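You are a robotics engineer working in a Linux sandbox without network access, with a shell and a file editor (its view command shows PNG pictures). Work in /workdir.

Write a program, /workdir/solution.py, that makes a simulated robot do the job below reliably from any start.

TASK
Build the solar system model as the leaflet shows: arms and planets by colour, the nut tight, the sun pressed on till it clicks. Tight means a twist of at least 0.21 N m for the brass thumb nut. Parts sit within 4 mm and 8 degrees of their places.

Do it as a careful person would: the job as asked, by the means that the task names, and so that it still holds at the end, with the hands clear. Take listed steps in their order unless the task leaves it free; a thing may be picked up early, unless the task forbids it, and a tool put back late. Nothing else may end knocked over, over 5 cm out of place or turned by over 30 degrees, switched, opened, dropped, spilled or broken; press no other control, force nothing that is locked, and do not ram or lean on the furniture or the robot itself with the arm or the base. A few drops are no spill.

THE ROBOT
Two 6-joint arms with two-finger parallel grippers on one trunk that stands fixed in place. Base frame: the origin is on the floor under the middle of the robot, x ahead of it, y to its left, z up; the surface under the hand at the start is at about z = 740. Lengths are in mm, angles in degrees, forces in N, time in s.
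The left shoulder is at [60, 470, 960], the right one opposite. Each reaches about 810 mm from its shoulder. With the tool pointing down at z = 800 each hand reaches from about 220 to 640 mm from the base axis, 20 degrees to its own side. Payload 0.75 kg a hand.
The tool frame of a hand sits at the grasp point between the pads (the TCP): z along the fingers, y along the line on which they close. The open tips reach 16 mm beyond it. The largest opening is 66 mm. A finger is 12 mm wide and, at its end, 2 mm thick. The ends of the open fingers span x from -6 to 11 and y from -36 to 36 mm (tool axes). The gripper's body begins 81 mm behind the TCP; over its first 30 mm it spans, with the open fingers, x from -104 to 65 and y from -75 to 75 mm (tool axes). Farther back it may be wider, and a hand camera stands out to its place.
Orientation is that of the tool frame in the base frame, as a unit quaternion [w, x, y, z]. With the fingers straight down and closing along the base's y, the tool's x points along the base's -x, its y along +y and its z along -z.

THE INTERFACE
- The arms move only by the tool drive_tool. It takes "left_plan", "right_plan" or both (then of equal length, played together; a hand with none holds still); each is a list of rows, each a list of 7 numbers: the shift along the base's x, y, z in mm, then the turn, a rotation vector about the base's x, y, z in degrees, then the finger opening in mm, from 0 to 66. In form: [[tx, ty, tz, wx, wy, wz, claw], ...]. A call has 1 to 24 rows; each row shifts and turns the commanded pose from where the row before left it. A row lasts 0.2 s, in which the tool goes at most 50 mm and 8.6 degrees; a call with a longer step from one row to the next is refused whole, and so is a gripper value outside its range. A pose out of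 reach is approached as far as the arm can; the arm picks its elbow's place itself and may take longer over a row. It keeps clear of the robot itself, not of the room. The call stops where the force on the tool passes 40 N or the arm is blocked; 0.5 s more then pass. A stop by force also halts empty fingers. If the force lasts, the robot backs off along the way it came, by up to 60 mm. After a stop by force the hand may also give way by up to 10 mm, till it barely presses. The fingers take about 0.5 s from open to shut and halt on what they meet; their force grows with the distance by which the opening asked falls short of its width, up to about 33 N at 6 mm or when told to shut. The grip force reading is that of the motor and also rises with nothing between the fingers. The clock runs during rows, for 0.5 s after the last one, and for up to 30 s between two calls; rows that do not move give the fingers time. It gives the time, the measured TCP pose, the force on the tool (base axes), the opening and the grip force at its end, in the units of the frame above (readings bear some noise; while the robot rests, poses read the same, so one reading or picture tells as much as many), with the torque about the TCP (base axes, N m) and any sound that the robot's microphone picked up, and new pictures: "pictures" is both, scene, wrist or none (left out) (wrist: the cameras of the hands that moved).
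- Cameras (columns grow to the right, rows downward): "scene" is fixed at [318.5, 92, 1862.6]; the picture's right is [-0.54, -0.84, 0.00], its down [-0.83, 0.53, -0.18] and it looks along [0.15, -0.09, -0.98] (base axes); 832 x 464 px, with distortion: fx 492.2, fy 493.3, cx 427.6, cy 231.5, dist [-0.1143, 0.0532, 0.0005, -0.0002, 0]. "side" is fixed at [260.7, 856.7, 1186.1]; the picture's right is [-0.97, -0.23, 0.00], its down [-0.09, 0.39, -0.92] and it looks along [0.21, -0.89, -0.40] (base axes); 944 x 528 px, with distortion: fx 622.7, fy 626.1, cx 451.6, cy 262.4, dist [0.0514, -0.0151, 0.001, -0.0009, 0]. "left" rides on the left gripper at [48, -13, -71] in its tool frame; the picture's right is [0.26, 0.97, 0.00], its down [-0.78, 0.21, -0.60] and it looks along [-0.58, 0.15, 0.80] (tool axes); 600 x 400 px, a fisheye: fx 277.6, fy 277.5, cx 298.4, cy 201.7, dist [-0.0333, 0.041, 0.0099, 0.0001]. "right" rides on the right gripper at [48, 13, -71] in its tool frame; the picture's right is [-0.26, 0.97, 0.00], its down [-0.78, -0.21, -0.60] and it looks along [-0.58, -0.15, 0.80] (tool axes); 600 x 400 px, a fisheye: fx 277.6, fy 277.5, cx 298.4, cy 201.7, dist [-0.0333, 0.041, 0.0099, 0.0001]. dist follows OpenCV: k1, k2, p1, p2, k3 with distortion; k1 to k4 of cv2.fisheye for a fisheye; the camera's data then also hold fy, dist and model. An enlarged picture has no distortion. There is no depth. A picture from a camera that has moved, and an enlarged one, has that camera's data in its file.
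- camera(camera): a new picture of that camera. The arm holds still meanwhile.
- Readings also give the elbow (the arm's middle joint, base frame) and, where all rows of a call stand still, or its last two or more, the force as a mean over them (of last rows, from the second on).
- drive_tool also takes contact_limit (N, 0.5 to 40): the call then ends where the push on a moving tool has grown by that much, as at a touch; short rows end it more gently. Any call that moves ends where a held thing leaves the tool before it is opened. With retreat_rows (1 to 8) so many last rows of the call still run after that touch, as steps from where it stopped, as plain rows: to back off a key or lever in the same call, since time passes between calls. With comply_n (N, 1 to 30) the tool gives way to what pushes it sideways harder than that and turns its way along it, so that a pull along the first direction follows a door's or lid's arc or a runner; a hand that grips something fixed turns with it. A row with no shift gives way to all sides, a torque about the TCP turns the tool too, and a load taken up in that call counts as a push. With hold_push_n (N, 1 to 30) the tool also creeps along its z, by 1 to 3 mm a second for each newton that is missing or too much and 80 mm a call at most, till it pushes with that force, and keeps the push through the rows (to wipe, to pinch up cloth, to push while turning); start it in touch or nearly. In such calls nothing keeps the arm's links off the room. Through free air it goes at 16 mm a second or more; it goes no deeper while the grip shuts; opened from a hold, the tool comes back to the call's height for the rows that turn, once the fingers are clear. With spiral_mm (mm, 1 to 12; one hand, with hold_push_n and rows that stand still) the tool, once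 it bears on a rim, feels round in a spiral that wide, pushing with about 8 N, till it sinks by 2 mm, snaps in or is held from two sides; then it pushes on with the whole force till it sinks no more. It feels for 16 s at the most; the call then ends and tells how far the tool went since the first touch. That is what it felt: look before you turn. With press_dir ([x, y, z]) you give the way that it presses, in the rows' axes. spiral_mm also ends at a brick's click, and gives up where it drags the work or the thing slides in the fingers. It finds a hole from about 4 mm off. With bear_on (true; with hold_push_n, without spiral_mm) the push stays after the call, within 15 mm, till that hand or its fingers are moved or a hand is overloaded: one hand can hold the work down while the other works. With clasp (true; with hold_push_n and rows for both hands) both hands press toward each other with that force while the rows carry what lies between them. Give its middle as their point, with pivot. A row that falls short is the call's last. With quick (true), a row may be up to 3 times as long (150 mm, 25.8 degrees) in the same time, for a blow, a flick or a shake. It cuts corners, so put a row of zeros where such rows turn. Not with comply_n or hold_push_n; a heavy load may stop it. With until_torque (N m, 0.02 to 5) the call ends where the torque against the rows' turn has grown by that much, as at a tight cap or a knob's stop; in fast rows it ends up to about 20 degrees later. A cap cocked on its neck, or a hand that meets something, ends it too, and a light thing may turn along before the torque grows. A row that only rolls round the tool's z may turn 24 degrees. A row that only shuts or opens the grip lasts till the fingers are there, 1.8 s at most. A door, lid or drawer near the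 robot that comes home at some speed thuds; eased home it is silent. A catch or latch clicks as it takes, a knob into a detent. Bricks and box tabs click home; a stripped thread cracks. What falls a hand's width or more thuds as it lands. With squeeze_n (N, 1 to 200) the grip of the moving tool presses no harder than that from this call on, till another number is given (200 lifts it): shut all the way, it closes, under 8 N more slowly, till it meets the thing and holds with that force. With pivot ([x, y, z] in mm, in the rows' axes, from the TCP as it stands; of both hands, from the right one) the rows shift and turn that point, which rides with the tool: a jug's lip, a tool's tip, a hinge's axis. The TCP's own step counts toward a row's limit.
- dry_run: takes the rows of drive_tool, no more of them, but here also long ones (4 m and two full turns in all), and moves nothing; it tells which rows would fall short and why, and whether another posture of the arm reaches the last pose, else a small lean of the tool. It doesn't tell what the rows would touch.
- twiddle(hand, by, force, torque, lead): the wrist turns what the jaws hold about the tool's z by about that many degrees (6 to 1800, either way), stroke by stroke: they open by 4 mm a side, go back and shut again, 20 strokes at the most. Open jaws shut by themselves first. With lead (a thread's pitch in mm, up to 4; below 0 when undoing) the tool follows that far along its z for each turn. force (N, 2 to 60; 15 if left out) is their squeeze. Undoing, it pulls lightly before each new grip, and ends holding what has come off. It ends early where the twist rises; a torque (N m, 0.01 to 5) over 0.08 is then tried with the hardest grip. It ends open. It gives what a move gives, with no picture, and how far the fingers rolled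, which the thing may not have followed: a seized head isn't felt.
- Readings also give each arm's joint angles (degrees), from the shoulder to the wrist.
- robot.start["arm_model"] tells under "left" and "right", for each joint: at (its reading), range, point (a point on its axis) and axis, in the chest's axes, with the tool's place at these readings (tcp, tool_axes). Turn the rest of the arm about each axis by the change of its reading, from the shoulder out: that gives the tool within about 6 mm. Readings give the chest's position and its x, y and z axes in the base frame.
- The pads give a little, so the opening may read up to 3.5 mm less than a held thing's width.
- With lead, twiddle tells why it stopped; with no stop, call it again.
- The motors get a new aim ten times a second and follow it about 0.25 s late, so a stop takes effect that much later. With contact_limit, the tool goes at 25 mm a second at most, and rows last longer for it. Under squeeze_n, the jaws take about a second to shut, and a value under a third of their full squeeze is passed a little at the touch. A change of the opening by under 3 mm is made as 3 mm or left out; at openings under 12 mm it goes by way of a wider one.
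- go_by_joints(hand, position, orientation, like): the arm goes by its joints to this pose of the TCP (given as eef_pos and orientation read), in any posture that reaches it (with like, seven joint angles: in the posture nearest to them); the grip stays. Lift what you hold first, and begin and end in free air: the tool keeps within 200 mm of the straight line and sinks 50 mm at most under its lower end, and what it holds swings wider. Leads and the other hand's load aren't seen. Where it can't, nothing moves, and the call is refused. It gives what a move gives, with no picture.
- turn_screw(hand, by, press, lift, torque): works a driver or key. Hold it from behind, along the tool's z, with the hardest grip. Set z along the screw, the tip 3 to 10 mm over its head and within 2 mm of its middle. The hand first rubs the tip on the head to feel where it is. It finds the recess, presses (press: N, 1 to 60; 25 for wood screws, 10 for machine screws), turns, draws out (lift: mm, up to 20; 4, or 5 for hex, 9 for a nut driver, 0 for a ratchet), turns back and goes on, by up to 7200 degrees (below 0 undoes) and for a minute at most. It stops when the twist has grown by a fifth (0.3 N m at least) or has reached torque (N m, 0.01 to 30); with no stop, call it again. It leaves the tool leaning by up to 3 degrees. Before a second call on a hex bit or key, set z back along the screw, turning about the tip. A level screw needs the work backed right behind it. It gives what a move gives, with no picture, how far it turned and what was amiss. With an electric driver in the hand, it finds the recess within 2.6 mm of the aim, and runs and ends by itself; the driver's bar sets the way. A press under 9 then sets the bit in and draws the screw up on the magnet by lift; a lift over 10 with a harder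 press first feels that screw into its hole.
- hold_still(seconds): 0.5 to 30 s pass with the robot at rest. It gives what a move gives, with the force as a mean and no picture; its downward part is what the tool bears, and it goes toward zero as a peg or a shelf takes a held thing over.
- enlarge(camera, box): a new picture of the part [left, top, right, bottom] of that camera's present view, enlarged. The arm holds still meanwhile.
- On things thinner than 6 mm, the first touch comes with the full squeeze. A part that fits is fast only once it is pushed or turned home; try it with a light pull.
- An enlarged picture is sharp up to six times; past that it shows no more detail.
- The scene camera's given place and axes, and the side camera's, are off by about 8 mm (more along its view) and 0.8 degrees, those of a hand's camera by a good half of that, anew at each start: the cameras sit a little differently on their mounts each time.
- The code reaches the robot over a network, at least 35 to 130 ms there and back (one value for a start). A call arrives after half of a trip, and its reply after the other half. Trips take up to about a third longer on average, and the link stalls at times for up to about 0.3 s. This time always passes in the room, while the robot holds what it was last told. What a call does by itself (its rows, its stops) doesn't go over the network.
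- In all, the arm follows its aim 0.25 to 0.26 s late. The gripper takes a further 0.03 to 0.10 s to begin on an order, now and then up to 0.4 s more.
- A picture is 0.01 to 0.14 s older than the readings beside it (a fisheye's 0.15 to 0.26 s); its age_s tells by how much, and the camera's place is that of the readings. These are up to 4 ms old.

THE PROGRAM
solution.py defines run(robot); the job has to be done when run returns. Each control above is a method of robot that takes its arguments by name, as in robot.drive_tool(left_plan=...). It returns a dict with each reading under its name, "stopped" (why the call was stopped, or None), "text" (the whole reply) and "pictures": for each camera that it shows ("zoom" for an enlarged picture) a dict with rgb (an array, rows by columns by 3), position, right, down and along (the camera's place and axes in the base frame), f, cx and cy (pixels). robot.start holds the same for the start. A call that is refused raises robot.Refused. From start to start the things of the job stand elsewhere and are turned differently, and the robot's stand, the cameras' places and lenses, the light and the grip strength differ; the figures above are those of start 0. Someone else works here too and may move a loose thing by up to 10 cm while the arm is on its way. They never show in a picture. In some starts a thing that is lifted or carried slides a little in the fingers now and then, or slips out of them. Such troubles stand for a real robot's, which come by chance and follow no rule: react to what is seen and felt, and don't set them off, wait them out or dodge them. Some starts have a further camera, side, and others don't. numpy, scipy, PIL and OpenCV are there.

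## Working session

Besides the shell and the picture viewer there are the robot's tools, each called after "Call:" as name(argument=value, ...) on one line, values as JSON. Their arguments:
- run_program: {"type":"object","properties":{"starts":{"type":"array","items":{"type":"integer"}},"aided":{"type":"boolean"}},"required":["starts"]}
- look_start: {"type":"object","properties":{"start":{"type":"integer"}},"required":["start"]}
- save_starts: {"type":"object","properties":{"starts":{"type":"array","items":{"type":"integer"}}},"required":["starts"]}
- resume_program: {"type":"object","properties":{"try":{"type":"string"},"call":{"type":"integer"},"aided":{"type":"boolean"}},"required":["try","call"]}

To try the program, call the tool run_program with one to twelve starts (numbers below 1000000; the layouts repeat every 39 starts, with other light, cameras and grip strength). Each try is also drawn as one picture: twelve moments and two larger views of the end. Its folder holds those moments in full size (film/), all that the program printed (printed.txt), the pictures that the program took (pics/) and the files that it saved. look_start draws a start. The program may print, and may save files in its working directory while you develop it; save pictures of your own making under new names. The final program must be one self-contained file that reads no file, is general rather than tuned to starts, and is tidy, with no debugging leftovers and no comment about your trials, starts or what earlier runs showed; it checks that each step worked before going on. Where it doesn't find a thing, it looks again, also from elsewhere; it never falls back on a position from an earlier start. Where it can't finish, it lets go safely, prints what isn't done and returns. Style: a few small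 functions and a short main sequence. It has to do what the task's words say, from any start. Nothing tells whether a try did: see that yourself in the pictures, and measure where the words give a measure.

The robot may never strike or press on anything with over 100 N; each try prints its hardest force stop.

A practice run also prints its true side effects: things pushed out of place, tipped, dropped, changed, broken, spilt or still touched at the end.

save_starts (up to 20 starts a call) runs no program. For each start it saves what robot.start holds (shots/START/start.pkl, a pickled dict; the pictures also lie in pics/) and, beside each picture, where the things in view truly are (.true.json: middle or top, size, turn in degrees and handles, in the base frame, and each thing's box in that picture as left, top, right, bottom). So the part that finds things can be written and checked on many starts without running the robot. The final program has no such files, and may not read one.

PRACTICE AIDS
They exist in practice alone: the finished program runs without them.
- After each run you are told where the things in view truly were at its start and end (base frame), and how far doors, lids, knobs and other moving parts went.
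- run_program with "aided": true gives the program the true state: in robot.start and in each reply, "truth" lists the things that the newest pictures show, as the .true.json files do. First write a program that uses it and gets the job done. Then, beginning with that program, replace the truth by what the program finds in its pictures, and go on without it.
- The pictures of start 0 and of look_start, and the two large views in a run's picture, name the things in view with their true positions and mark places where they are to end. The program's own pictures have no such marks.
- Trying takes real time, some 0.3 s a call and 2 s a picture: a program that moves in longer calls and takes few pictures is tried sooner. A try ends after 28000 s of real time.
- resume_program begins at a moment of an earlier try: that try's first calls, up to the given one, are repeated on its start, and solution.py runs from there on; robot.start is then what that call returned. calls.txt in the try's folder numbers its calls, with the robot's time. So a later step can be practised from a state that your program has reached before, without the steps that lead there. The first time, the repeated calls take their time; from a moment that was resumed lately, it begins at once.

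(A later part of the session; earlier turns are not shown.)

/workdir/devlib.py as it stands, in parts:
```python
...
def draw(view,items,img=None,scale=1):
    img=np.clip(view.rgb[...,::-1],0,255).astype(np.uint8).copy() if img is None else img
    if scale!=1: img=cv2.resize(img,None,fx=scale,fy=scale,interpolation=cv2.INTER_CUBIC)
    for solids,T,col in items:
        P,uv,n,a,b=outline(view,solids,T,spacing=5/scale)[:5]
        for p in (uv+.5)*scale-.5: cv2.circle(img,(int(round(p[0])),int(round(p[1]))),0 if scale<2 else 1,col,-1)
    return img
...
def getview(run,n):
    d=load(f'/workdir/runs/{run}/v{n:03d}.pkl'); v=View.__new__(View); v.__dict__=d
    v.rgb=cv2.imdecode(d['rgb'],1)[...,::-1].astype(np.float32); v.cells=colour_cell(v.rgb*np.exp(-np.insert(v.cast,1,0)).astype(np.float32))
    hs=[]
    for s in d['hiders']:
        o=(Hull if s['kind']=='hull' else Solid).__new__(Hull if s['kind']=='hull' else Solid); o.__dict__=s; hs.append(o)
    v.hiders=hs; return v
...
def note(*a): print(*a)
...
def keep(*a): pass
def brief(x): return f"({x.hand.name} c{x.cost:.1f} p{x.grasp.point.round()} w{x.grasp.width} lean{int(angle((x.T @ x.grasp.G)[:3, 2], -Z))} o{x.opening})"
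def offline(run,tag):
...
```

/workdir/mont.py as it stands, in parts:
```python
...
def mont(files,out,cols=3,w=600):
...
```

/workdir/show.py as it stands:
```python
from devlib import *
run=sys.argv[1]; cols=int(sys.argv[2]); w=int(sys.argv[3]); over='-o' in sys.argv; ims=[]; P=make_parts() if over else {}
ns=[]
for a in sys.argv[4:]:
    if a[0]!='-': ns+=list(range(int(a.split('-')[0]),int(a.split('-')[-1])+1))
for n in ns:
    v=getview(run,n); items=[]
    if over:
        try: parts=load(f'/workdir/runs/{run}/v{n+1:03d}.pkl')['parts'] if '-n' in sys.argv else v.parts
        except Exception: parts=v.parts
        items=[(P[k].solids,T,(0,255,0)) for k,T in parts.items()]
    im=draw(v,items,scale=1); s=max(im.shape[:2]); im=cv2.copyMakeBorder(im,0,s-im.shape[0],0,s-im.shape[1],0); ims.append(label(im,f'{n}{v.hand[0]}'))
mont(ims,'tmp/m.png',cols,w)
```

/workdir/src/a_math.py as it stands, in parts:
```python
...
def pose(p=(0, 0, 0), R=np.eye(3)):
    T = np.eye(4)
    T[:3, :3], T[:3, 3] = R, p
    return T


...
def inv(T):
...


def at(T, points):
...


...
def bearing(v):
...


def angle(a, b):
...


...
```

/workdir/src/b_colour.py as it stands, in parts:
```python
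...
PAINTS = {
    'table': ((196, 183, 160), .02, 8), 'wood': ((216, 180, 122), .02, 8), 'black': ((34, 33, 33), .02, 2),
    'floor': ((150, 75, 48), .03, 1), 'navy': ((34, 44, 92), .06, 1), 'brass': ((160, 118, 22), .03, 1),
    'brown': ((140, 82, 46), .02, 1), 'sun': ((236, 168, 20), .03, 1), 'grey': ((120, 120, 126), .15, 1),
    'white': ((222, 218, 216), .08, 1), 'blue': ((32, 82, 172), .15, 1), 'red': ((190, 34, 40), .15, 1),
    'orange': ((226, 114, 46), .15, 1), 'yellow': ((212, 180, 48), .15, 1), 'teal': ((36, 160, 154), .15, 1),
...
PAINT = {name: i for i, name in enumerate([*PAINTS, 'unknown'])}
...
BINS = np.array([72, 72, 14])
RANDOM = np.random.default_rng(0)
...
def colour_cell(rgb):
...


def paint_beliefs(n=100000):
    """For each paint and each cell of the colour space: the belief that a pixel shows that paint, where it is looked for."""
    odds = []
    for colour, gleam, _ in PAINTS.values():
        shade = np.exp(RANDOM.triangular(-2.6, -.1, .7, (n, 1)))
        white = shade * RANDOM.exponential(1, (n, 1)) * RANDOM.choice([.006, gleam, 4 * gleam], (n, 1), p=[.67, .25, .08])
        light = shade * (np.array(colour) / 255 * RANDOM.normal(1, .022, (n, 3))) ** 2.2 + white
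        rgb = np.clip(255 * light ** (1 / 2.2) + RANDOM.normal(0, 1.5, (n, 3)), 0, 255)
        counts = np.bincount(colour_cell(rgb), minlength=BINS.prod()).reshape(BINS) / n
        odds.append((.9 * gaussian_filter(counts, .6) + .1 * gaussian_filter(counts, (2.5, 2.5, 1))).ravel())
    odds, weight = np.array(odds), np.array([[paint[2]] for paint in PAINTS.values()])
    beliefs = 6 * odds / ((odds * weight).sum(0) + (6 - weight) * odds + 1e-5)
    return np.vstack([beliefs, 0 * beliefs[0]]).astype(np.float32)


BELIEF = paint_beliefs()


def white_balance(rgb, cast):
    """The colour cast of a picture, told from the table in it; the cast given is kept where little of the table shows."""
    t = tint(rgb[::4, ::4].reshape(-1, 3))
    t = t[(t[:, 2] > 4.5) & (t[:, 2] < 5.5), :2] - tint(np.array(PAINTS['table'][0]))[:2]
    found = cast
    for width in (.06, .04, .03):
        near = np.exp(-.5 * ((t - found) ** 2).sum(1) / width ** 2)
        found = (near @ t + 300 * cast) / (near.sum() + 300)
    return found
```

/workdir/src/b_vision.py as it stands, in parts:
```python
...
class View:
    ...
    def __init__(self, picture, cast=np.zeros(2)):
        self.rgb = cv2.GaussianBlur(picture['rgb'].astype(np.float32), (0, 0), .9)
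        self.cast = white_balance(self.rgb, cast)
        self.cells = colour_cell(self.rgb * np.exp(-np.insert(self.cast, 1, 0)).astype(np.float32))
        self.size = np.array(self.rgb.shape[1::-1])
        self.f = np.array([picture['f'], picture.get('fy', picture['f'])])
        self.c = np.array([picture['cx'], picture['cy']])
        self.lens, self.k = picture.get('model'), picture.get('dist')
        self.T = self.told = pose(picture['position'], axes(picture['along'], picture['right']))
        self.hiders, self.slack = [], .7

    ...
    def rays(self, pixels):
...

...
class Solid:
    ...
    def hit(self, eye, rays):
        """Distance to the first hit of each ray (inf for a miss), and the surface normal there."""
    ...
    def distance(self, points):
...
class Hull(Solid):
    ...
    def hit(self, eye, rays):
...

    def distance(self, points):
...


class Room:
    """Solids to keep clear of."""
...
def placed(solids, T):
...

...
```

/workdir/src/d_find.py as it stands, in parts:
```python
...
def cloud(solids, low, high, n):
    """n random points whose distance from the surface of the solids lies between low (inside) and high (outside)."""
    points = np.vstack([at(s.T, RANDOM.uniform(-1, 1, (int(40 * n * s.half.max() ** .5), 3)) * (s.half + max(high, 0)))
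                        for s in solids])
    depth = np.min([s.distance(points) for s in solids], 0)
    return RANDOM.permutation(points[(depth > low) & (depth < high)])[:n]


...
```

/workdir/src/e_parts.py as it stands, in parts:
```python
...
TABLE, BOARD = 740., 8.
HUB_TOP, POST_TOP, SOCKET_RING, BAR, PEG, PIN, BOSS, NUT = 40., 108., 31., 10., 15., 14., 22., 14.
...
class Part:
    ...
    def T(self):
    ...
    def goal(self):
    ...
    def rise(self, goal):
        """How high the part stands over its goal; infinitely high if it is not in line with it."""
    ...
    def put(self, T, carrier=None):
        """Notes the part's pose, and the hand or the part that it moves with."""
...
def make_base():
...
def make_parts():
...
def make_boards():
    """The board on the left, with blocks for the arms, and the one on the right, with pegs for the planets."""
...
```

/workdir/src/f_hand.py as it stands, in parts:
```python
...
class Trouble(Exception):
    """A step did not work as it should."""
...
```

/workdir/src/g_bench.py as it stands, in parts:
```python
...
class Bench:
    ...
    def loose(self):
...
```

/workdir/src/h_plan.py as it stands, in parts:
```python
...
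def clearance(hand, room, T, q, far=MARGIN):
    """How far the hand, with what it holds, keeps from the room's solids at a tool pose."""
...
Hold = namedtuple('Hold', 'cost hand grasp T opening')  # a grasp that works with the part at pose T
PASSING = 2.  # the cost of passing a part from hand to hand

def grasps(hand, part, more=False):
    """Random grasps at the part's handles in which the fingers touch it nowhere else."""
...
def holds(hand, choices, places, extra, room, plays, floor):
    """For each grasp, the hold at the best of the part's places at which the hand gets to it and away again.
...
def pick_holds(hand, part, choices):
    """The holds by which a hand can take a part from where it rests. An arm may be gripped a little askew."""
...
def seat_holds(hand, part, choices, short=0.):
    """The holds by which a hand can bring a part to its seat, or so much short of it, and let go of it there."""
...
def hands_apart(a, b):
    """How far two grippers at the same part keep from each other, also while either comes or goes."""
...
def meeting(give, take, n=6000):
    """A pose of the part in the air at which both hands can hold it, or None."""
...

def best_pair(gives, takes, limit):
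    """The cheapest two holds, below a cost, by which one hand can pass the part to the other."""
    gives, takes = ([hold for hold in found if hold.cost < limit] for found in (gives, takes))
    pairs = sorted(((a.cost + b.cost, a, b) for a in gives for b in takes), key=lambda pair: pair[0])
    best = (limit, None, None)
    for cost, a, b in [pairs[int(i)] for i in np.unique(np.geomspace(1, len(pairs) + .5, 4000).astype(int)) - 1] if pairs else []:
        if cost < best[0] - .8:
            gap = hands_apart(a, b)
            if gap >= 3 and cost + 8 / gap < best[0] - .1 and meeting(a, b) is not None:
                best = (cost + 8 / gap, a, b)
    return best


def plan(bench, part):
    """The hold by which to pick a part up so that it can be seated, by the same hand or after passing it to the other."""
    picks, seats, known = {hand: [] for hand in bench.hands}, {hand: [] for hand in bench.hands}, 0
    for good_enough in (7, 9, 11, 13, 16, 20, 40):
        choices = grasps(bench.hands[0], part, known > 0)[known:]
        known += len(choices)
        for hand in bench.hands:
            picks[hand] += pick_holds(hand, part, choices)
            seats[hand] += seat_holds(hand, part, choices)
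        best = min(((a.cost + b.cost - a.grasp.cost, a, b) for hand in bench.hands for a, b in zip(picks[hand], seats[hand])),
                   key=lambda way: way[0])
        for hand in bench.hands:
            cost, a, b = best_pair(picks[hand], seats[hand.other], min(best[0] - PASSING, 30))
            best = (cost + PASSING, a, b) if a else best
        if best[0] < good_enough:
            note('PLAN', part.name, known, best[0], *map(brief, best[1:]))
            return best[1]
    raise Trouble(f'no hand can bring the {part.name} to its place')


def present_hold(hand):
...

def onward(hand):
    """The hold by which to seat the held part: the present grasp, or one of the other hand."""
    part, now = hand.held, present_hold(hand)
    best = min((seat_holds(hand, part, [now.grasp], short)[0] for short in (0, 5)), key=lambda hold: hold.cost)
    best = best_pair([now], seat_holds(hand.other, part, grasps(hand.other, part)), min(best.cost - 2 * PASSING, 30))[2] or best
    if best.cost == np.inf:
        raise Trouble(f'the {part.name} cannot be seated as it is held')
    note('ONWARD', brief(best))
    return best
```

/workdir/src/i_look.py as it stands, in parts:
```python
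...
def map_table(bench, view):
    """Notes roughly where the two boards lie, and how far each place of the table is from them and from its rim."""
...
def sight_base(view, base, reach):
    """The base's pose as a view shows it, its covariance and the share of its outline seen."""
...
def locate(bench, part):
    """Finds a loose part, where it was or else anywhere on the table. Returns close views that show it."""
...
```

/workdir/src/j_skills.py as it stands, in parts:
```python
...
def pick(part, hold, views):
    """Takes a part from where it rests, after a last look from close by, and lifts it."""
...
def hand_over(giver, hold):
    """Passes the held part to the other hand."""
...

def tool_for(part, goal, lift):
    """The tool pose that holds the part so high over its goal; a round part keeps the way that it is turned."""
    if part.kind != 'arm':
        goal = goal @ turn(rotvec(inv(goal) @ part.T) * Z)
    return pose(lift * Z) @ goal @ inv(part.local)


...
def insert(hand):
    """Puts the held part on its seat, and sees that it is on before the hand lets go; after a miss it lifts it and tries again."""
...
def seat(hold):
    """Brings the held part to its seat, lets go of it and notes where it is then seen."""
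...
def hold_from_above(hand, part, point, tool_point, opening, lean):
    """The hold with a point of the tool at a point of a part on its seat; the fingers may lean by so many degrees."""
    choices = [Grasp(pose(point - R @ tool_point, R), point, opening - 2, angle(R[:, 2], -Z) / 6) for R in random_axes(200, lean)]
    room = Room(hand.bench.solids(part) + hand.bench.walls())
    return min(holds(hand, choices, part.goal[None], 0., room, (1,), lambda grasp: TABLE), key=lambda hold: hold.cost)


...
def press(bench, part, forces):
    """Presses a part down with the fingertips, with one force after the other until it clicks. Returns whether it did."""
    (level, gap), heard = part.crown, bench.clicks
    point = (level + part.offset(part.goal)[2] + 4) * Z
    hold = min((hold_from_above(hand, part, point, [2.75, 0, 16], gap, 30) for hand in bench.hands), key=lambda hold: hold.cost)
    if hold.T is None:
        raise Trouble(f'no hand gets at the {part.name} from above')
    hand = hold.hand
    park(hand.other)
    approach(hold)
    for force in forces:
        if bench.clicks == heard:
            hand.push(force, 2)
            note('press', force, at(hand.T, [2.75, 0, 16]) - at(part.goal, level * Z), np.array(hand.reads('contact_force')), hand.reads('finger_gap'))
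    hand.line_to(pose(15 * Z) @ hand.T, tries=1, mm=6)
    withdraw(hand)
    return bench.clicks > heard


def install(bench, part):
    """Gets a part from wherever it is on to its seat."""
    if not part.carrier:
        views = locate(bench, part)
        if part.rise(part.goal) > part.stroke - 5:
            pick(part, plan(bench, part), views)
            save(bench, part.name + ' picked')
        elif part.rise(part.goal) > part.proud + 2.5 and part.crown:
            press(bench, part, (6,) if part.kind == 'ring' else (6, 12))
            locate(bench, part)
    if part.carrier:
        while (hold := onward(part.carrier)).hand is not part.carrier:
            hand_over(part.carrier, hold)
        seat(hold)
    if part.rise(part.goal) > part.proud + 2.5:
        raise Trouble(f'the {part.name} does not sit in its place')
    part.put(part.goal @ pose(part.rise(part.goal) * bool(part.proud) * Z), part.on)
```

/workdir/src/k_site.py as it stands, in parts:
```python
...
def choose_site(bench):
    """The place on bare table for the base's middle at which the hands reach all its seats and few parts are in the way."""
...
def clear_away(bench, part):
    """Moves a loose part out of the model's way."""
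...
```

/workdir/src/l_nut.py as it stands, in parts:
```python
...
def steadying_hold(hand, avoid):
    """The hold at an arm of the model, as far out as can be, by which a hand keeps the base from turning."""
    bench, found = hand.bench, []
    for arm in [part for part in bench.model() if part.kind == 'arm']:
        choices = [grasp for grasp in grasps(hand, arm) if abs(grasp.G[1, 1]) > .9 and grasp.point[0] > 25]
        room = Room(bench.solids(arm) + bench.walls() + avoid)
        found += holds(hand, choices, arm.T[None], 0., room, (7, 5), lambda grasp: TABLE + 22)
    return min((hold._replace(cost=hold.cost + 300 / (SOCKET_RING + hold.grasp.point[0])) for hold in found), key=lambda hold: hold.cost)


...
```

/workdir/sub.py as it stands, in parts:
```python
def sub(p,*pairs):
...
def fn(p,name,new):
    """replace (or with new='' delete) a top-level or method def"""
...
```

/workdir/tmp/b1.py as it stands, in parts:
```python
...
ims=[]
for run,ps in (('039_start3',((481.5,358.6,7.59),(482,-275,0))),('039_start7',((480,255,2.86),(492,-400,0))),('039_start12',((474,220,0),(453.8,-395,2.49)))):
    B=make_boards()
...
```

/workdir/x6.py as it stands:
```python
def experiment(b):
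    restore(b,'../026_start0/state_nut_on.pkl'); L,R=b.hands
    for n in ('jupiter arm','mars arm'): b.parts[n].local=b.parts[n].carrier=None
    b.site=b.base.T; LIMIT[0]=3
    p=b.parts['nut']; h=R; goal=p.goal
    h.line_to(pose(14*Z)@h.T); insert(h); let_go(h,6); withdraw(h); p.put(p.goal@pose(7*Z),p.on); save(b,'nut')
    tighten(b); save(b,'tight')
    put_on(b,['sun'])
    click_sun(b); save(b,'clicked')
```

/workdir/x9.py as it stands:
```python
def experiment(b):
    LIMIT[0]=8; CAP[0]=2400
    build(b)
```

View /workdir/tmp/m.png

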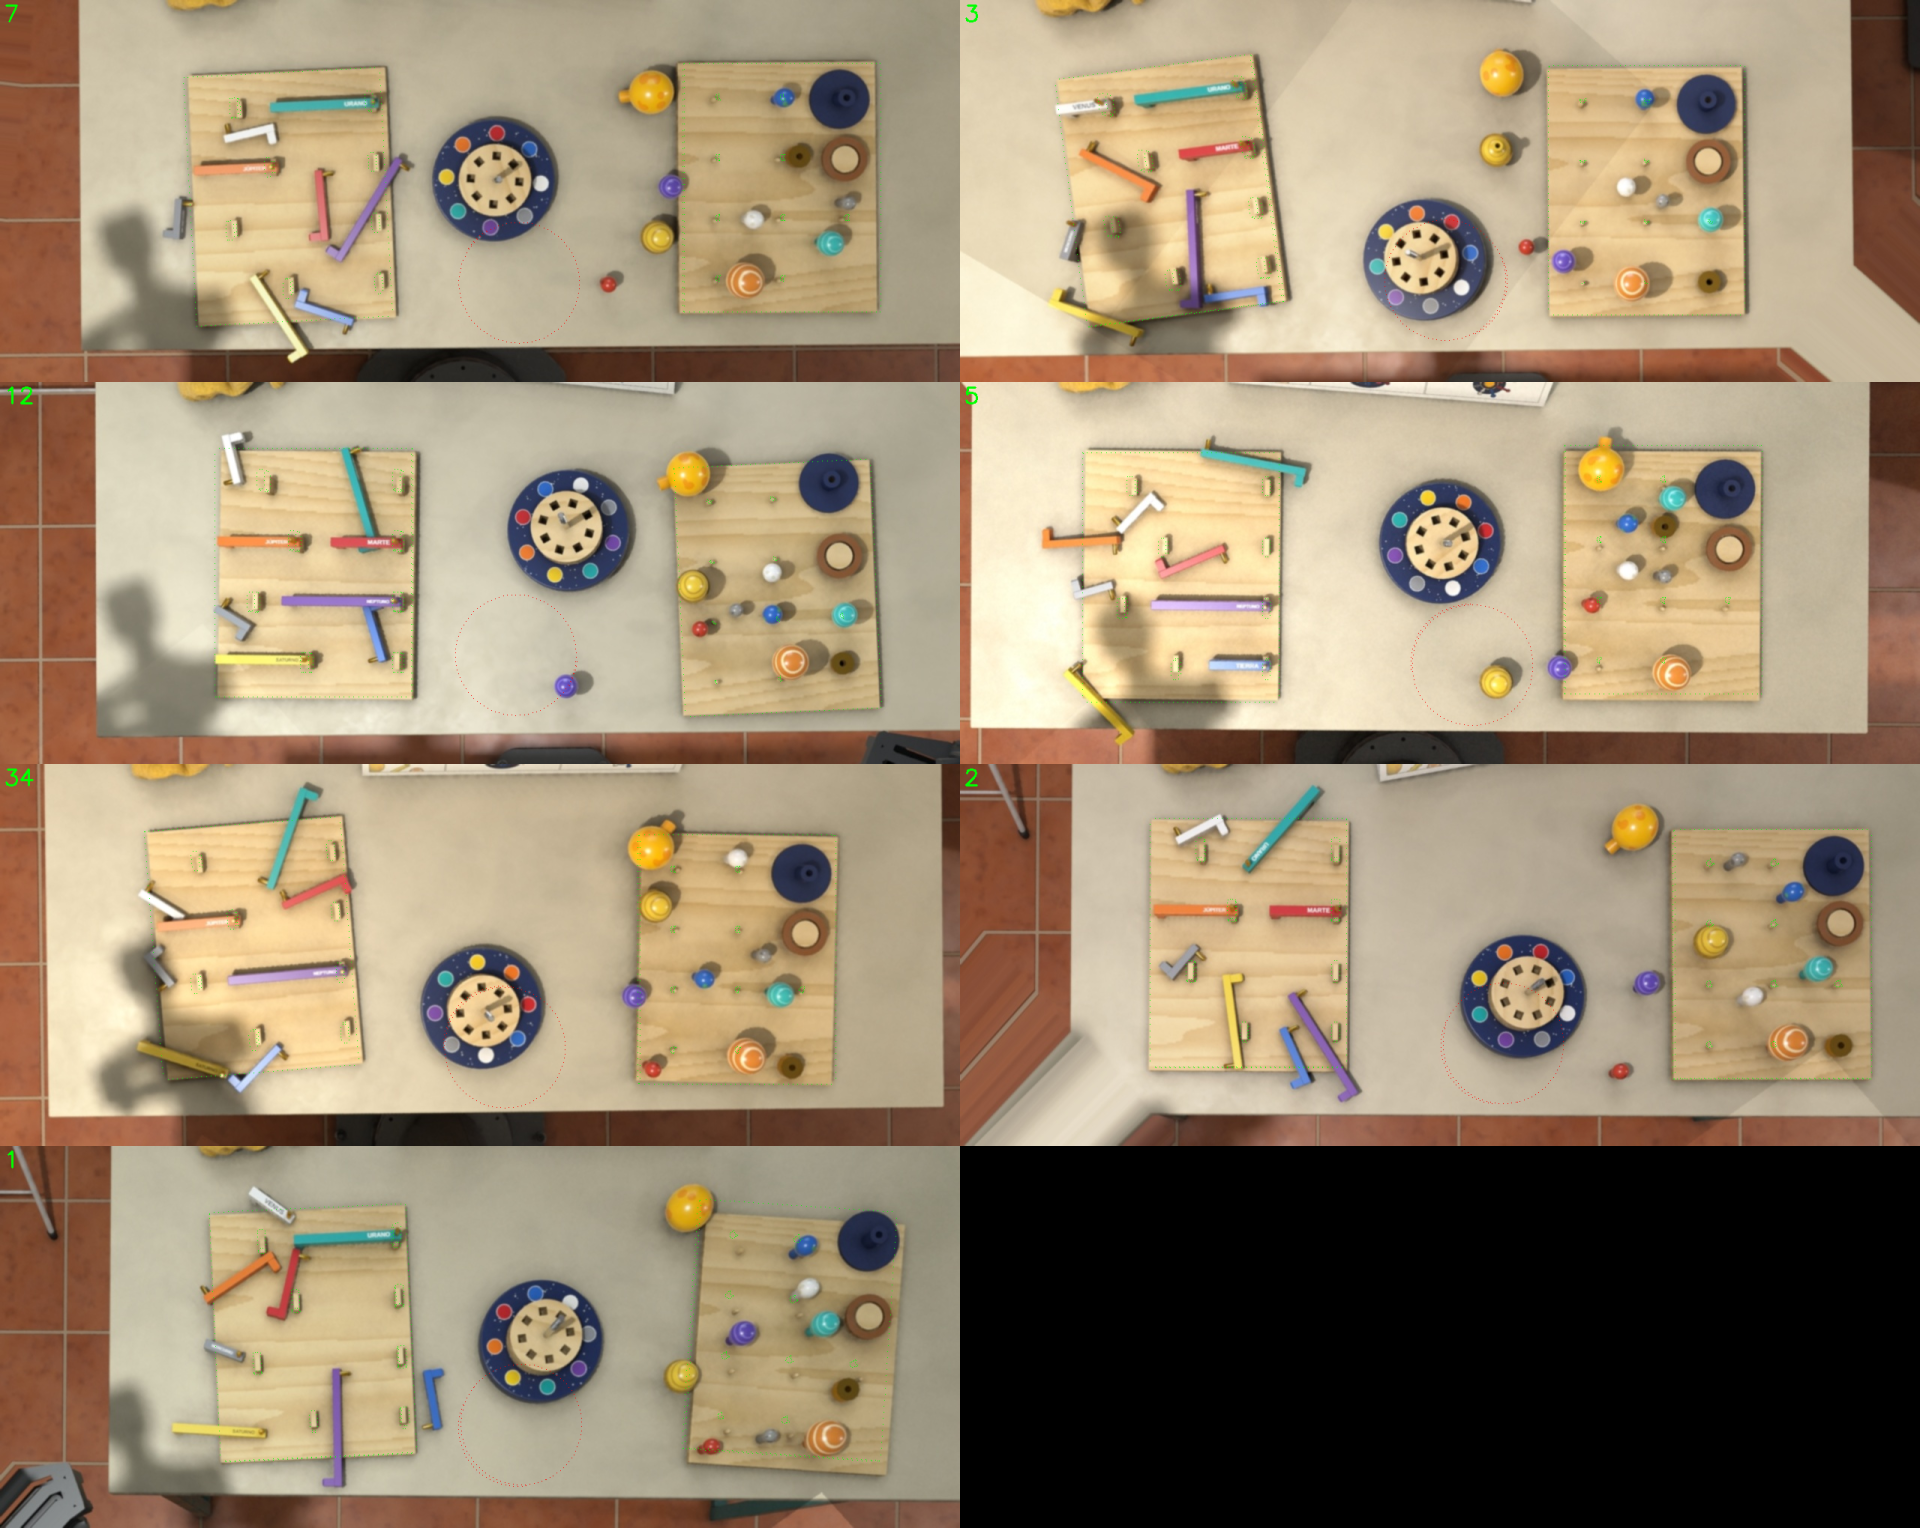

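```bash
cd /workdir && ls runs/038_start2/state*; grep -v " pic " runs/038_start2/log.txt | tail -12 | cut -c1-200; cat > tmp/p1.py <<'E'
from devlib import *
b=offline('038_start2','located'); v=getview('038_start2',25); map_table(b,v)
b.site=choose_site(b); b.base.put(pose(b.site,b.base.T[:3,:3]))
for n in ('mars arm','jupiter arm'):
    p=b.parts[n]; ch=grasps(b.hands[0],p); print(n,p.T[:3,3],bearing(p.T[:3,0]),p.goal[:3,3],bearing(p.goal[:3,0]))
    for h in b.hands:
        for f in (pick_holds,seat_holds):
            t=time.time(); H=sorted([x for x in f(h,p,ch) if x.cost<30],key=lambda x:x.cost); print(h.name,f.__name__,len(H),[brief(x) for x in H[:2]],round(time.time()-t,1))
    t=time.time()
    try: plan(b,p)
    except Trouble as e: print(e)
    print(time.time()-t)
E
timeout 550 ./py tmp/p1.py
```

```text
runs/038_start2/state_located.pkl
runs/038_start2/state_survey.pkl
[1572 c419 t1066] TROUBLE no hand can bring the mars arm to its place
[1608 c424 t1106] locate base 0.70 [ 0.3  0.   0.   0.   0.  -0.1]
[1622 c429 t1117] locate mars arm 2 0.32 [579.2 176.3 770.3] 0 0.85
[1630 c431 t1122] locate mars arm 3 0.29 [579.3 176.1 770.2] 0 0.24
[1862 c431 t1122] TROUBLE no hand can bring the mars arm to its place
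[1900 c440 t1163] locate base 0.70 [ 0.1 -0.1  0.   0.   0.   0. ]
[1914 c445 t1174] locate mars arm 2 0.23 [578.6 175.7 769.8] 0 0.90
[1922 c447 t1180] locate mars arm 3 0.23 [578.7 176.2 770.1] 0 0.60
[1931 c449 t1187] locate mars arm 4 0.22 [578.5 176.1 770. ] 0 0.27
('TROUBLE', Trouble('no hand can bring the mars arm to its place'))
[2240 c449 t1187] HOPELESS dev limit
[2240 c449 t1187] cpu 1008.08 rss 2154
site [ 473.74 -106.25  740.  ] -156.65444619789807 10.713185987533837 [411. -90. 740.] 5.755860455579163
mars arm [579.15 215.94 764.95] -90.4209771250158 [ 439.81 -101.44  780.  ] -21.65444619789808
left pick_holds 170 ['(left c0.9 p[4. 0. 5.] w12 lean12 o30)', '(left c0.9 p[11.  0.  5.] w12 lean9 o30)'] 0.5
left seat_holds 0 [] 0.1
right pick_holds 0 [] 0.0
right seat_holds 116 ['(right c2.0 p[5. 0. 5.] w12 lean3 o22)', '(right c2.1 p[23.  0.  5.] w12 lean0 o22)'] 0.8
PLAN mars arm 3509 14.9771852728151 (left c1.8 p[4. 0. 5.] w12 lean43 o30) (right c10.3 p[66.  0.  5.] w12 lean0 o22)
22.221412897109985
jupiter arm [579.49 363.68 764.79] -90.13408634526193 [439.46 -77.72 780.  ] 23.345553802101918
left pick_holds 224 ['(left c0.6 p[3. 0. 5.] w12 lean1 o30)', '(left c0.6 p[7. 0. 5.] w12 lean7 o30)'] 0.6
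left seat_holds 0 [] 0.0
right pick_holds 0 [] 0.0
right seat_holds 95 ['(right c2.1 p[9. 0. 5.] w12 lean1 o22)', '(right c2.2 p[24.  0.  5.] w12 lean11 o22)'] 0.7
no hand can bring the jupiter arm to its place
21.323585987091064
```

```bash
cd /workdir && cat > tmp/e1.py <<'E'
from sub import *
sub('h_',"PASSING = 2.  # the cost of passing a part from hand to hand","""Route = namedtuple('Route', 'cost first next')  # a way to the seat: the hold that it begins with, and the one that follows
PASSING, TOO_DEAR = 2., 32.  # the cost of passing a part from hand to hand, and that of a route which is not worth trying""")
fn('h_','best_pair','''
def cheapest(choices):
    return min(choices, key=lambda choice: choice.cost)


def thinned(choices, count):
    """At most so many of the choices, in the order of their cost: all the cheapest, and ever fewer of the dearer ones."""
    ranked = sorted((choice for choice in choices if choice.cost < TOO_DEAR), key=lambda choice: choice.cost)
    return [ranked[i - 1] for i in np.unique(np.geomspace(1, len(ranked) + .5, count).astype(int))] if ranked else []


def best_pass(gives, takes, best):
    """The cheapest route on which a part is passed from one of some holds to one of the others; or the best route so far."""
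    gives, takes = thinned(gives, 400), thinned(takes, 400)
    for cost, give, take in thinned((Route(a.cost + b.cost + PASSING, a, b) for a in gives for b in takes), 4000):
        if cost < best.cost - .8:
            gap = hands_apart(give, take)
            if gap >= 3 and cost + 8 / gap < best.cost - .1 and meeting(give, take) is not None:
                best = Route(cost + 8 / gap, give, take)
    return best


def feeders(hand, part, takes):
    """Some holds of a hand from which the part can be passed to one of the other hand's; each costs what is still to be done."""
    takes, gives = thinned(takes, 25), [Hold(grasp.cost, hand, grasp, None, grasp.width + 12) for grasp in part.grasps[:120]]
    routes = [best_pass([give], takes, Route(TOO_DEAR, None, None)) for give in gives]
    return [route.first._replace(cost=route.cost) for route in routes if route.first]


def best_route(part, holds, seats, best, passes):
    """The cheapest route from each hand's holds to those at the seat with up to so many passes; or the best route so far."""
    for count in range(passes):
        if count and best.cost > 7 + 3.5 * count:
            seats = {hand: feeders(hand, part, seats[hand.other]) for hand in seats}
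        elif count:
            break
        for hand in holds:
            best = best_pass(holds[hand], seats[hand.other], best)
    return best
''')
fn('h_','plan','''
def plan(bench, part):
    """The hold by which to pick a part up so that it can be seated, by the same hand or after it is passed between the hands."""
    picks, seats, part.grasps = {hand: [] for hand in bench.hands}, {hand: [] for hand in bench.hands}, []
    best = Route(TOO_DEAR, None, None)
    for good_enough, passes in ((7, 1), (9, 1), (11, 1), (15, 3), (TOO_DEAR, 3)):
        known = len(part.grasps)
        choices = grasps(bench.hands[0], part, more=True)[known:]
        for hand in bench.hands:
            picks[hand] += pick_holds(hand, part, choices)
            seats[hand] += seat_holds(hand, part, choices)
            best = cheapest([best, *(Route(a.cost + b.cost - a.grasp.cost, a, b) for a, b in zip(picks[hand], seats[hand]))])
        best = best_route(part, picks, seats, best, passes)
        if best.cost < good_enough:
            note('PLAN', part.name, len(part.grasps), best.cost, brief(best.first), brief(best.next))
            return best.first
    raise Trouble(f'no hand can bring the {part.name} to its place')
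''')
fn('h_','onward','''
def onward(hand):
    """The next hold on the held part's way: the present grasp at the seat, or one of the other hand."""
    part, now = hand.held, present_hold(hand)
    direct = cheapest(seat_holds(hand, part, [now.grasp], short)[0] for short in (0, 5))
    seats = {each: seat_holds(each, part, grasps(each, part)) for each in hand.bench.hands}
    best = best_route(part, {hand: [now]}, seats, Route(min(direct.cost - PASSING, TOO_DEAR), now, direct), 3)
    if best.next.cost == np.inf:
        raise Trouble(f'the {part.name} cannot be seated as it is held')
    note('ONWARD', best.cost, brief(best.next))
    return best.next
''')
sub('j_',"""        while (hold := onward(part.carrier)).hand is not part.carrier:
            hand_over(part.carrier, hold)
        seat(hold)
""","""        seat(pass_on(part))
""","def tool_for(part, goal, lift):",'''def pass_on(part):
    """Passes a held part between the hands until it is held so that it can be seated; returns that hold."""
    for _ in range(6):
        hold = onward(part.carrier)
        if hold.hand is part.carrier:
            return hold
        hand_over(part.carrier, hold)
    raise Trouble(f'no grip will do to seat the {part.name}')


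def tool_for(part, goal, lift):''',
"""        if part.rise(part.goal) > part.stroke - 5:
            pick(""","""        if part.rise(part.goal) > part.stroke - 5:
            for other in lying_over(bench, part):
                clear_away(bench, other)
                views = locate(bench, part)
            pick(""","def install(bench, part):",'''def lying_over(bench, part):
    """The loose parts that would be lifted along with this one."""
    way = np.vstack([at(part.T, part.skin) + lift * Z for lift in (10, 18, 26)])
    return [other for other in bench.loose() if other is not part and Room(placed(other.solids, other.T)).clearance(way, 0, 0) < -2]


def install(bench, part):''')
sub('j_',"min((hold_from_above(hand, part, point, [2.75, 0, 16], gap, 30) for hand in bench.hands), key=lambda hold: hold.cost)","cheapest(hold_from_above(hand, part, point, [2.75, 0, 16], gap, 30) for hand in bench.hands)",
"min(holds(hand, choices, part.goal[None], 0., room, (1,), lambda grasp: TABLE), key=lambda hold: hold.cost)","cheapest(holds(hand, choices, part.goal[None], 0., room, (1,), lambda grasp: TABLE))")
sub('l_',"min((hold._replace(cost=hold.cost + 300 / (SOCKET_RING + hold.grasp.point[0])) for hold in found), key=lambda hold: hold.cost)","cheapest(hold._replace(cost=hold.cost + 300 / (SOCKET_RING + hold.grasp.point[0])) for hold in found)")
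for f in ('dev.py','devlib.py'): sub(f,"lean{int(angle((x.T @ x.grasp.G)[:3, 2], -Z))}","z{x.grasp.G[:3,2].round(1)} lean{-1 if x.T is None else int(angle((x.T @ x.grasp.G)[:3, 2], -Z))}")
E
PYTHONPATH=. python3 tmp/e1.py && cat > tmp/p1.py <<'E'
from devlib import *
import resource
b=offline('038_start2','located'); v=getview('038_start2',25); map_table(b,v)
b.site=choose_site(b); b.base.put(pose(b.site,b.base.T[:3,:3]))
for n in ('mars arm','jupiter arm'):
    p=b.parts[n]; t=time.time()
    try:
        h=plan(b,p); print(round(time.time()-t))
        for i in range(5):
            h.hand.other.held=None; h.hand.held=p; p.grasp=h.grasp; p.carrier=h.hand; p.local=inv(h.grasp.G); t=time.time()
            n=onward(h.hand); print(round(time.time()-t))
            if n.hand is h.hand: break
            h=n
        h.hand.held=None; p.put(p.goal,p.on)
    except Trouble as e: print(e)
print(resource.getrusage(0).ru_maxrss//1000)
for run in ('039_start12','039_start3','038_start1','038_start34','038_start5','039_start7'):
    b=offline(run,'located' if run<'039' else 'survey'); print(run,{p.name:[o.name for o in lying_over(b,p)] for p in b.loose() if lying_over(b,p)})
E
timeout 550 ./py tmp/p1.py
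```

```text
site [ 473.74 -106.25  740.  ] -156.65444619789807 10.713185987533837 [411. -90. 740.] 5.755860455579163
PLAN mars arm 1996 12.310612325378587 (left c0.9 p[4. 0. 5.] w12 z[ 0.2  0.  -1. ] lean12 o30) (right c8.6 p[45.  0.  5.] w10.0 z[0. 1. 0.] lean-1 o22.0)
25
ONWARD 11.422116553828124 (right c8.6 p[45.  0.  5.] w10.0 z[0. 1. 0.] lean-1 o22.0)
18
ONWARD 7.839331646328484 (left c5.0 p[74.  0.  5.] w12 z[-1.  0. -0.] lean-1 o24)
13
ONWARD 4.67149256570178 (right c1.9 p[3. 0. 5.] w12 z[ 0.1  0.  -1. ] lean3 o22)
4
ONWARD -0.8637978614654429 (right c1.1 p[3. 0. 5.] w12 z[ 0.1  0.  -1. ] lean3 o22)
4
PLAN jupiter arm 1978 12.112555191187566 (left c0.6 p[2. 0. 5.] w12 z[ 0.1  0.  -1. ] lean4 o30) (right c8.5 p[48.  0.  5.] w10.0 z[0. 1. 0.] lean-1 o22.0)
20
ONWARD 11.536325110823448 (right c8.5 p[48.  0.  5.] w10.0 z[0. 1. 0.] lean-1 o22.0)
14
ONWARD 8.075630029396745 (left c5.3 p[80.  0.  5.] w12 z[-1.   0.   0.1] lean-1 o24)
9
ONWARD 4.88342832747453 (right c2.1 p[7. 0. 5.] w12 z[ 0.1  0.  -1. ] lean4 o22)
3
ONWARD -0.6232096025517309 (right c1.4 p[7. 0. 5.] w12 z[ 0.1  0.  -1. ] lean4 o22)
3
386Traceback (most recent call last):
  File "/workdir/tmp/p1.py", line 18, in <module>
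    b=offline(run,'located' if run<'039' else 'survey'); print(run,{p.name:[o.name for o in lying_over(b,p)] for p in b.loose() if lying_over(b,p)})
                                                                                                                                   ~~~~~~~~~~^^^^^
  File "/workdir/src/j_skills.py", line 293, in lying_over
    return [other for other in bench.loose() if other is not part and Room(placed(other.solids, other.T)).clearance(way, 0, 0) < -2]
                                                                      ~~~~~~~~~~~~~~~~~~~~~~~~~~~~~~~~~~~~~~~~~~~~~^^^^^^^^^^^
  File "/workdir/src/b_vision.py", line 169, in clearance
    return min([far] + [(self.solids[i].distance(points[near[i]]) - radii[near[i]]).min() for i in np.flatnonzero(near.any(1))])
                                                                    ~~~~~^^^^^^^^^
TypeError: 'int' object is not subscriptable
```

```bash
cd /workdir && cat > tmp/e1.py <<'E'
from sub import *
sub('j_',"Room(placed(other.solids, other.T)).clearance(way, 0, 0) < -2]","min(s.distance(way).min() for s in placed(other.solids, other.T)) < -2]")
E
PYTHONPATH=. python3 tmp/e1.py && cat > tmp/p1.py <<'E'
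from devlib import *
for run in ('039_start12','039_start3','038_start1','038_start34','038_start5','039_start7'):
    b=offline(run,'located' if run<'039' else 'survey'); print(run,{p.name:[o.name for o in lying_over(b,p)] for p in b.loose() if lying_over(b,p)})
E
./py tmp/p1.py; grep -v " pic " runs/039_start9/log.txt | cut -c1-120 | head -24; ./py show.py 039_start9 4 450 0-7 -o
```

```text
039_start12 {'earth arm': ['neptune arm']}
039_start3 {'earth arm': ['neptune arm']}
038_start1 {}
038_start34 {'venus arm': ['jupiter arm']}
038_start5 {}
039_start7 {}
[18 c10 t9] base from above 0.71 (array([463.9,  -1. , 740. ]), 158.505111547798)
[24 c13 t17] calibrate left 0.49 [15.5 -2.4 -5.7  1.5  0.5  0.8]
[33 c16 t26] calibrate left 0.51 [-0.4  0.2 -0.7 -0.6  1.1  0.2]
[39 c18 t32] calibrate left 0.50 [-1.7 -0.8 -0.4  0.2  0.6 -0.6]
[50 c22 t45] calibrate left 0.45 [-0.8  0.6 -1.9 -0.1  0.2  0. ]
[55 c24 t50] calibrate left 0.44 [-0.9  0.6 -1.3 -0.3  0.2 -0. ]
[58 c26 t53] calibrate left 0.41 [-1.   1.  -1.5 -0.4  0.2  0. ]
[58 c26 t53] Traceback (most recent call last):
  File "solution.py", line 2277, in run
    try: experiment(BENCH)
         ~~~~~~~~~~^^^^^^^
  File "solution.py", line 2294, in experiment
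    for hand in b.hands: calibrate(hand); park(hand)
                         ~~~~~~~~~^^^^^^
  File "solution.py", line 1506, in calibrate
    raise Trouble(f'the {hand.name} camera does not make out the base')
<run_path>.Trouble: the left camera does not make out the base

[58 c26 t53] cpu 5.23 rss 391Traceback (most recent call last):
  File "/workdir/show.py", line 7, in <module>
    v=getview(run,n); items=[]
  File "/workdir/devlib.py", line 16, in getview
    d=load(f'/workdir/runs/{run}/v{n:03d}.pkl'); v=View.__new__(View); v.__dict__=d
  File "/workdir/devlib.py", line 12, in load
    def load(f): return pickle.load(open(f,'rb'))
                                    ~~~~^^^^^^^^
FileNotFoundError: [Errno 2] No such file or directory: '/workdir/runs/039_start9/v007.pkl'
```

```bash
cd /workdir && cat > tmp/b3.py <<'E'
from devlib import *
ims=[]
for n in (1,4,6):
    v=getview('039_start9',n); print(v.cast); ims.append(draw(v,[]))
    bel=np.array([BELIEF[PAINT[k]][v.cells] for k in PAINTS]); col=np.array([p[0] for p in PAINTS.values()],float)
    im=(col[bel.argmax(0)]*np.clip(bel.max(0),0,1)[...,None])[...,::-1].astype(np.uint8); ims.append(np.ascontiguousarray(im))
ims.append(cv2.imread('shots/9/pics/000_left.png') if glob.glob('shots/9/pics/000_left.png') else cv2.imread(glob.glob('shots/9/pics/*left.png')[0]))
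ims.append(cv2.imread(glob.glob('shots/36/pics/*right.png')[0]))
ims.append(cv2.imread(glob.glob('shots/11/pics/*scene.png')[0]))
ims=[ims[i] for i in (0,2,4,1,3,5,6,7,8)]
mont(ims,'tmp/m.png',3,520)
E
./py tmp/b3.py
```

```text
[0.   0.01]
[0.   0.02]
[-0.    0.02]
```

View /workdir/tmp/m.png

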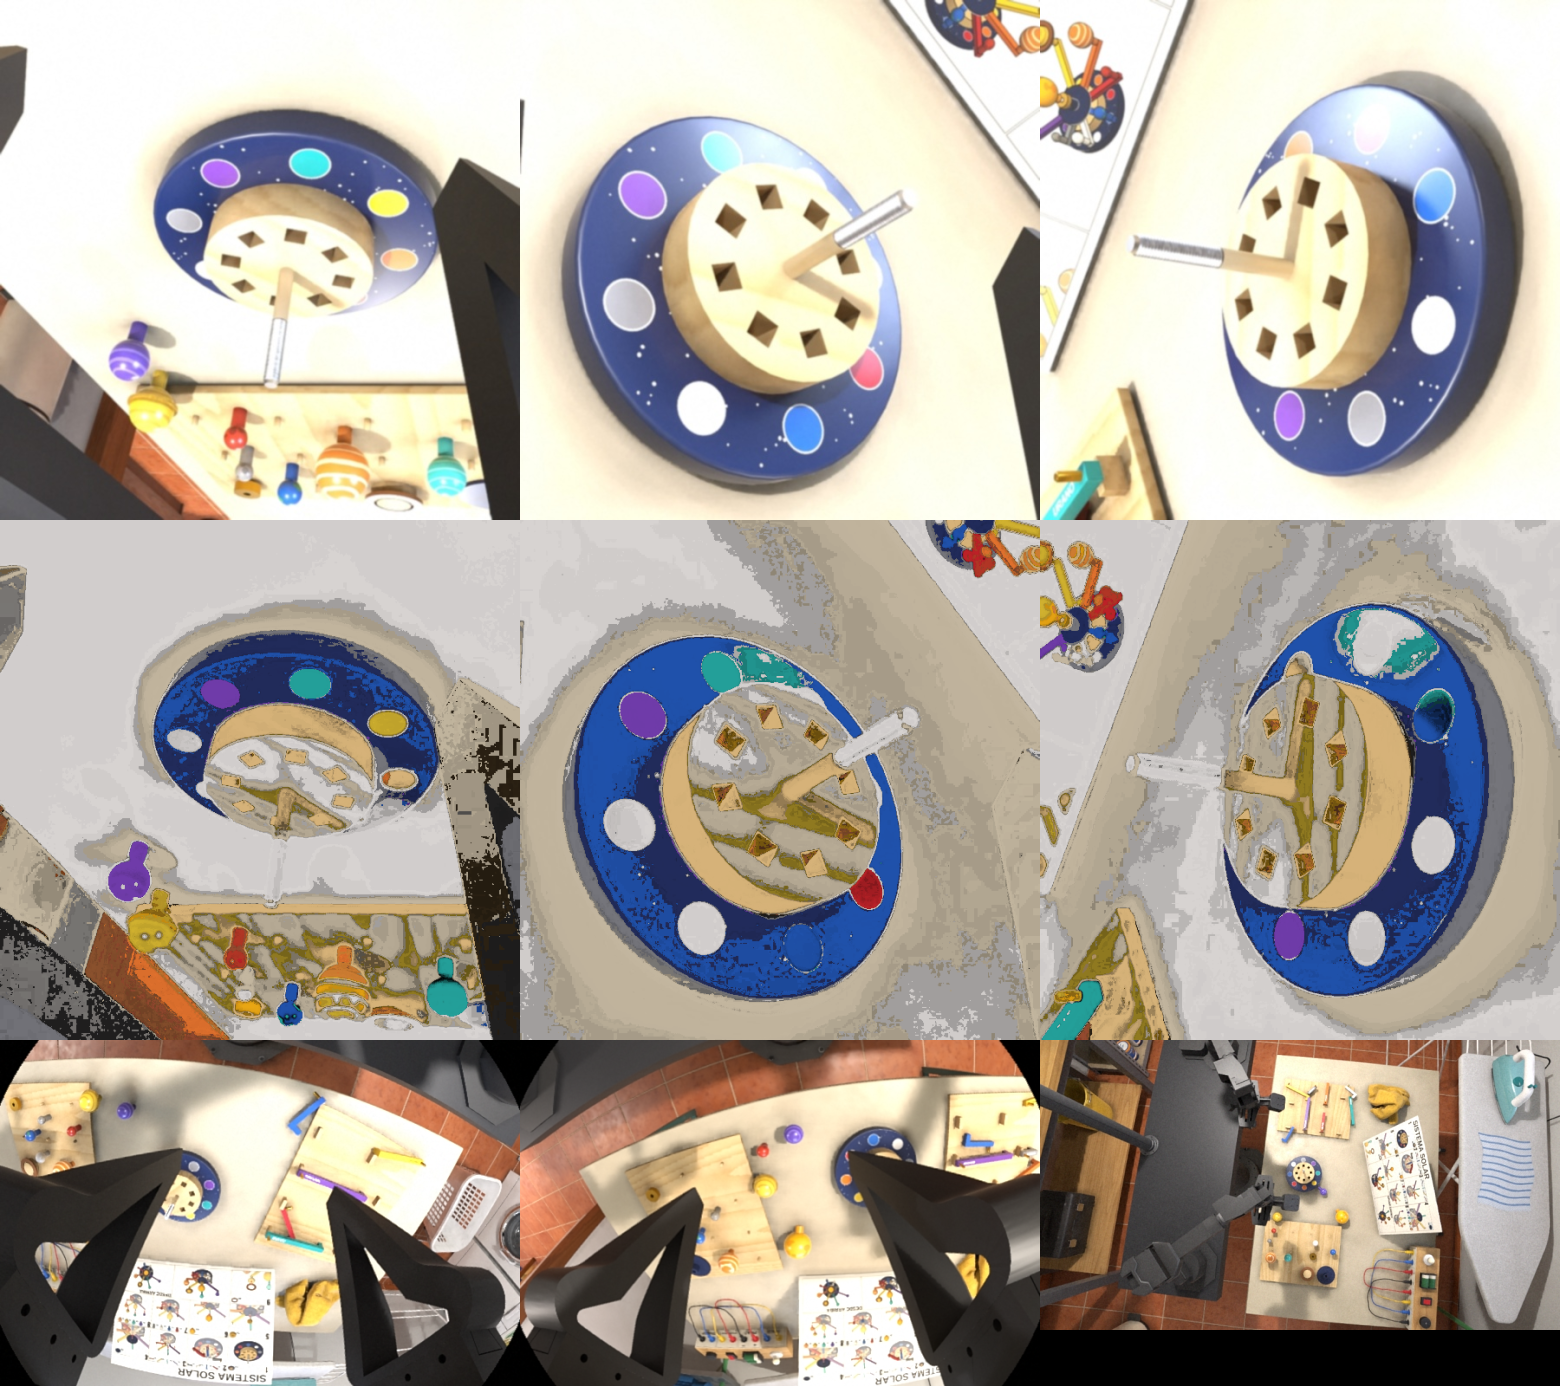

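```bash
cd /workdir && cat > tmp/e1.py <<'E'
from sub import *
sub('b_c',"def paint_beliefs(n=100000):","def paint_beliefs(exposure, n=100000):","shade = np.exp(RANDOM.triangular(-2.6, -.1, .7, (n, 1)))","shade = exposure * np.exp(RANDOM.triangular(-2.6, -.1, .7, (n, 1)))",
"BELIEF = paint_beliefs()","BELIEF = np.hstack([paint_beliefs(exposure) for exposure in (1, 2.2)])",
"def white_balance(rgb, cast):",'''def belief_columns(rgb, cast):
    """For each pixel of a picture, its column of BELIEF; the second half of the columns is for overexposed pictures."""
    glaring = np.percentile(rgb[::4, ::4, 1], 85) > 240
    return colour_cell(np.where(rgb > 250, rgb, rgb * np.exp(-np.insert(cast, 1, 0)).astype(np.float32))) + np.int32(glaring * BINS.prod())


def white_balance(rgb, cast):''')
sub('b_v',"colour_cell(self.rgb * np.exp(-np.insert(self.cast, 1, 0)).astype(np.float32))","belief_columns(self.rgb, self.cast)")
sub('devlib.py',"colour_cell(v.rgb*np.exp(-np.insert(v.cast,1,0)).astype(np.float32))","belief_columns(v.rgb,v.cast)")
E
PYTHONPATH=. python3 tmp/e1.py && cat > tmp/b3.py <<'E'
from devlib import *
import os
base=make_base()
for run in ('039_start9','039_start3','039_start7','039_start12','038_start1','038_start2','038_start5','038_start34'):
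    out=[];lv=[]
    for n in range(0,25,1 if run[-1]=='9' else 3):
        if not os.path.exists(f'runs/{run}/v{n:03d}.pkl'): break
        v=getview(run,n); lv.append(int(np.percentile(v.rgb[::4,::4,1],85)))
        if n:
            base.put(v.parts['base']); r=[]
            for g in (0,1):
                v.cells=v.cells%BINS.prod()+g*BINS.prod(); r.append(round(sight_base(v,base,30)[2]*100))
            out.append('%d/%d'%tuple(r))
    print(run,lv,*out)
E
./py tmp/b3.py
```

```text
039_start9 [224, 255, 252, 255, 255, 255, 255] 48/50 51/63 49/53 44/55 45/55 42/51
039_start3 [207, 205, 191, 208, 190, 216, 242, 254, 240] 55/59 71/70 55/59 64/71 52/58 67/72 45/55 57/66
039_start7 [192, 190, 187, 170, 174, 198, 186, 190, 186] 58/63 63/67 78/79 76/73 73/75 76/81 70/73 81/83
039_start12 [203, 177, 181, 174, 179, 191, 193, 182, 192] 61/67 71/70 62/68 60/66 70/72 79/78 64/68 64/67
038_start1 [185, 183, 204, 187, 166, 183, 194, 200, 182] 58/64 74/77 64/70 78/81 73/72 66/71 63/68 75/74
038_start2 [191, 171, 190, 145, 170, 190, 184, 199, 201] 60/67 63/69 88/85 63/68 61/67 79/80 86/86 73/75
038_start5 [229, 167, 166, 149, 171, 187, 180, 174, 185] 58/63 75/76 72/67 58/63 69/71 76/78 72/76 75/75
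038_start34 [209, 190, 172, 174, 178, 194, 184, 168, 197] 74/74 69/73 75/73 63/67 70/68 65/63 66/71 75/74
```

```bash
cd /workdir && sed -i 's/int(40 \* n \* s.half.max()/int(12 * n * s.half.max()/' src/d_find.py && ./mk x9.py && ./py tmp/mem.py 2>&1 | cut -c1-60 | tr '\n' ';'; ./py -c "
from devlib import *
print({(len(p.skin),len(p.halo)) for p in [*make_parts().values(),*make_boards()]},[len(p.core) for p in make_parts().values()])"
```

```text
0 10 10;import 106 154;bench 149 176;view 120 187;View 198 197;picked out sun 0.7020398824083378 0.7020398824083378 [ 689.4;picked out mars arm 0.3716343042695255 0.3716343042695255 [5;pick 199 199;fb 199 199;(600, 600, 3);2 views 199 199;sight 200 199;stem sun 11.084282738636883 7.463890291041716 6.065829167642;stem 188 334;PLAN sun 556 3.5426707220920415 (right c2.1 p[0. 0. 0.] w56.;plan 188 334;{(240, 60)} [254, 74, 62, 74, 62, 74, 62, 74, 62, 74, 62, 74, 74, 74, 62, 74, 62, 62, 62, 54, 23]
```

```bash
cd /workdir && cat > tmp/e1.py <<'E'
from sub import *
fn('b_v','cast','''
def cast(solids, eye, rays):
    """Which solid each ray meets first (-1 for none), how far off, and the normal there."""
    first, depth, normals = np.full(len(rays), -1), np.full(len(rays), np.inf), rays.copy()
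    for i, solid in enumerate(solids):
        offset = solid.T[:3, 3] - eye
        near = np.flatnonzero(offset @ offset - (rays @ offset) ** 2 < solid.half @ solid.half)
        if len(near):
            t, normal = solid.hit(eye, rays[near])
            nearer = t < depth[near]
            first[near[nearer]], depth[near[nearer]], normals[near[nearer]] = i, t[nearer], normal[nearer]
    return first, depth, normals
''')
E
PYTHONPATH=. python3 tmp/e1.py && ./mk x9.py && time ./py tmp/mem.py 2>&1 | cut -c1-60 | tr '\n' ';'
```

```text
0 10 10;import 106 154;bench 149 176;view 189 189;View 200 200;picked out sun 0.7020398824083378 0.7020398824083378 [ 689.4;picked out mars arm 0.3716343042695255 0.3716343042695255 [5;pick 202 202;fb 202 202;(600, 600, 3);2 views 202 202;sight 202 202;stem sun 11.084282738636883 7.463890291041716 6.065829167642;stem 202 202;PLAN sun 556 3.5426707220920415 (right c2.1 p[0. 0. 0.] w56.;plan 203 203;
real	0m8.289s
user	0m8.143s
sys	0m0.142s
```

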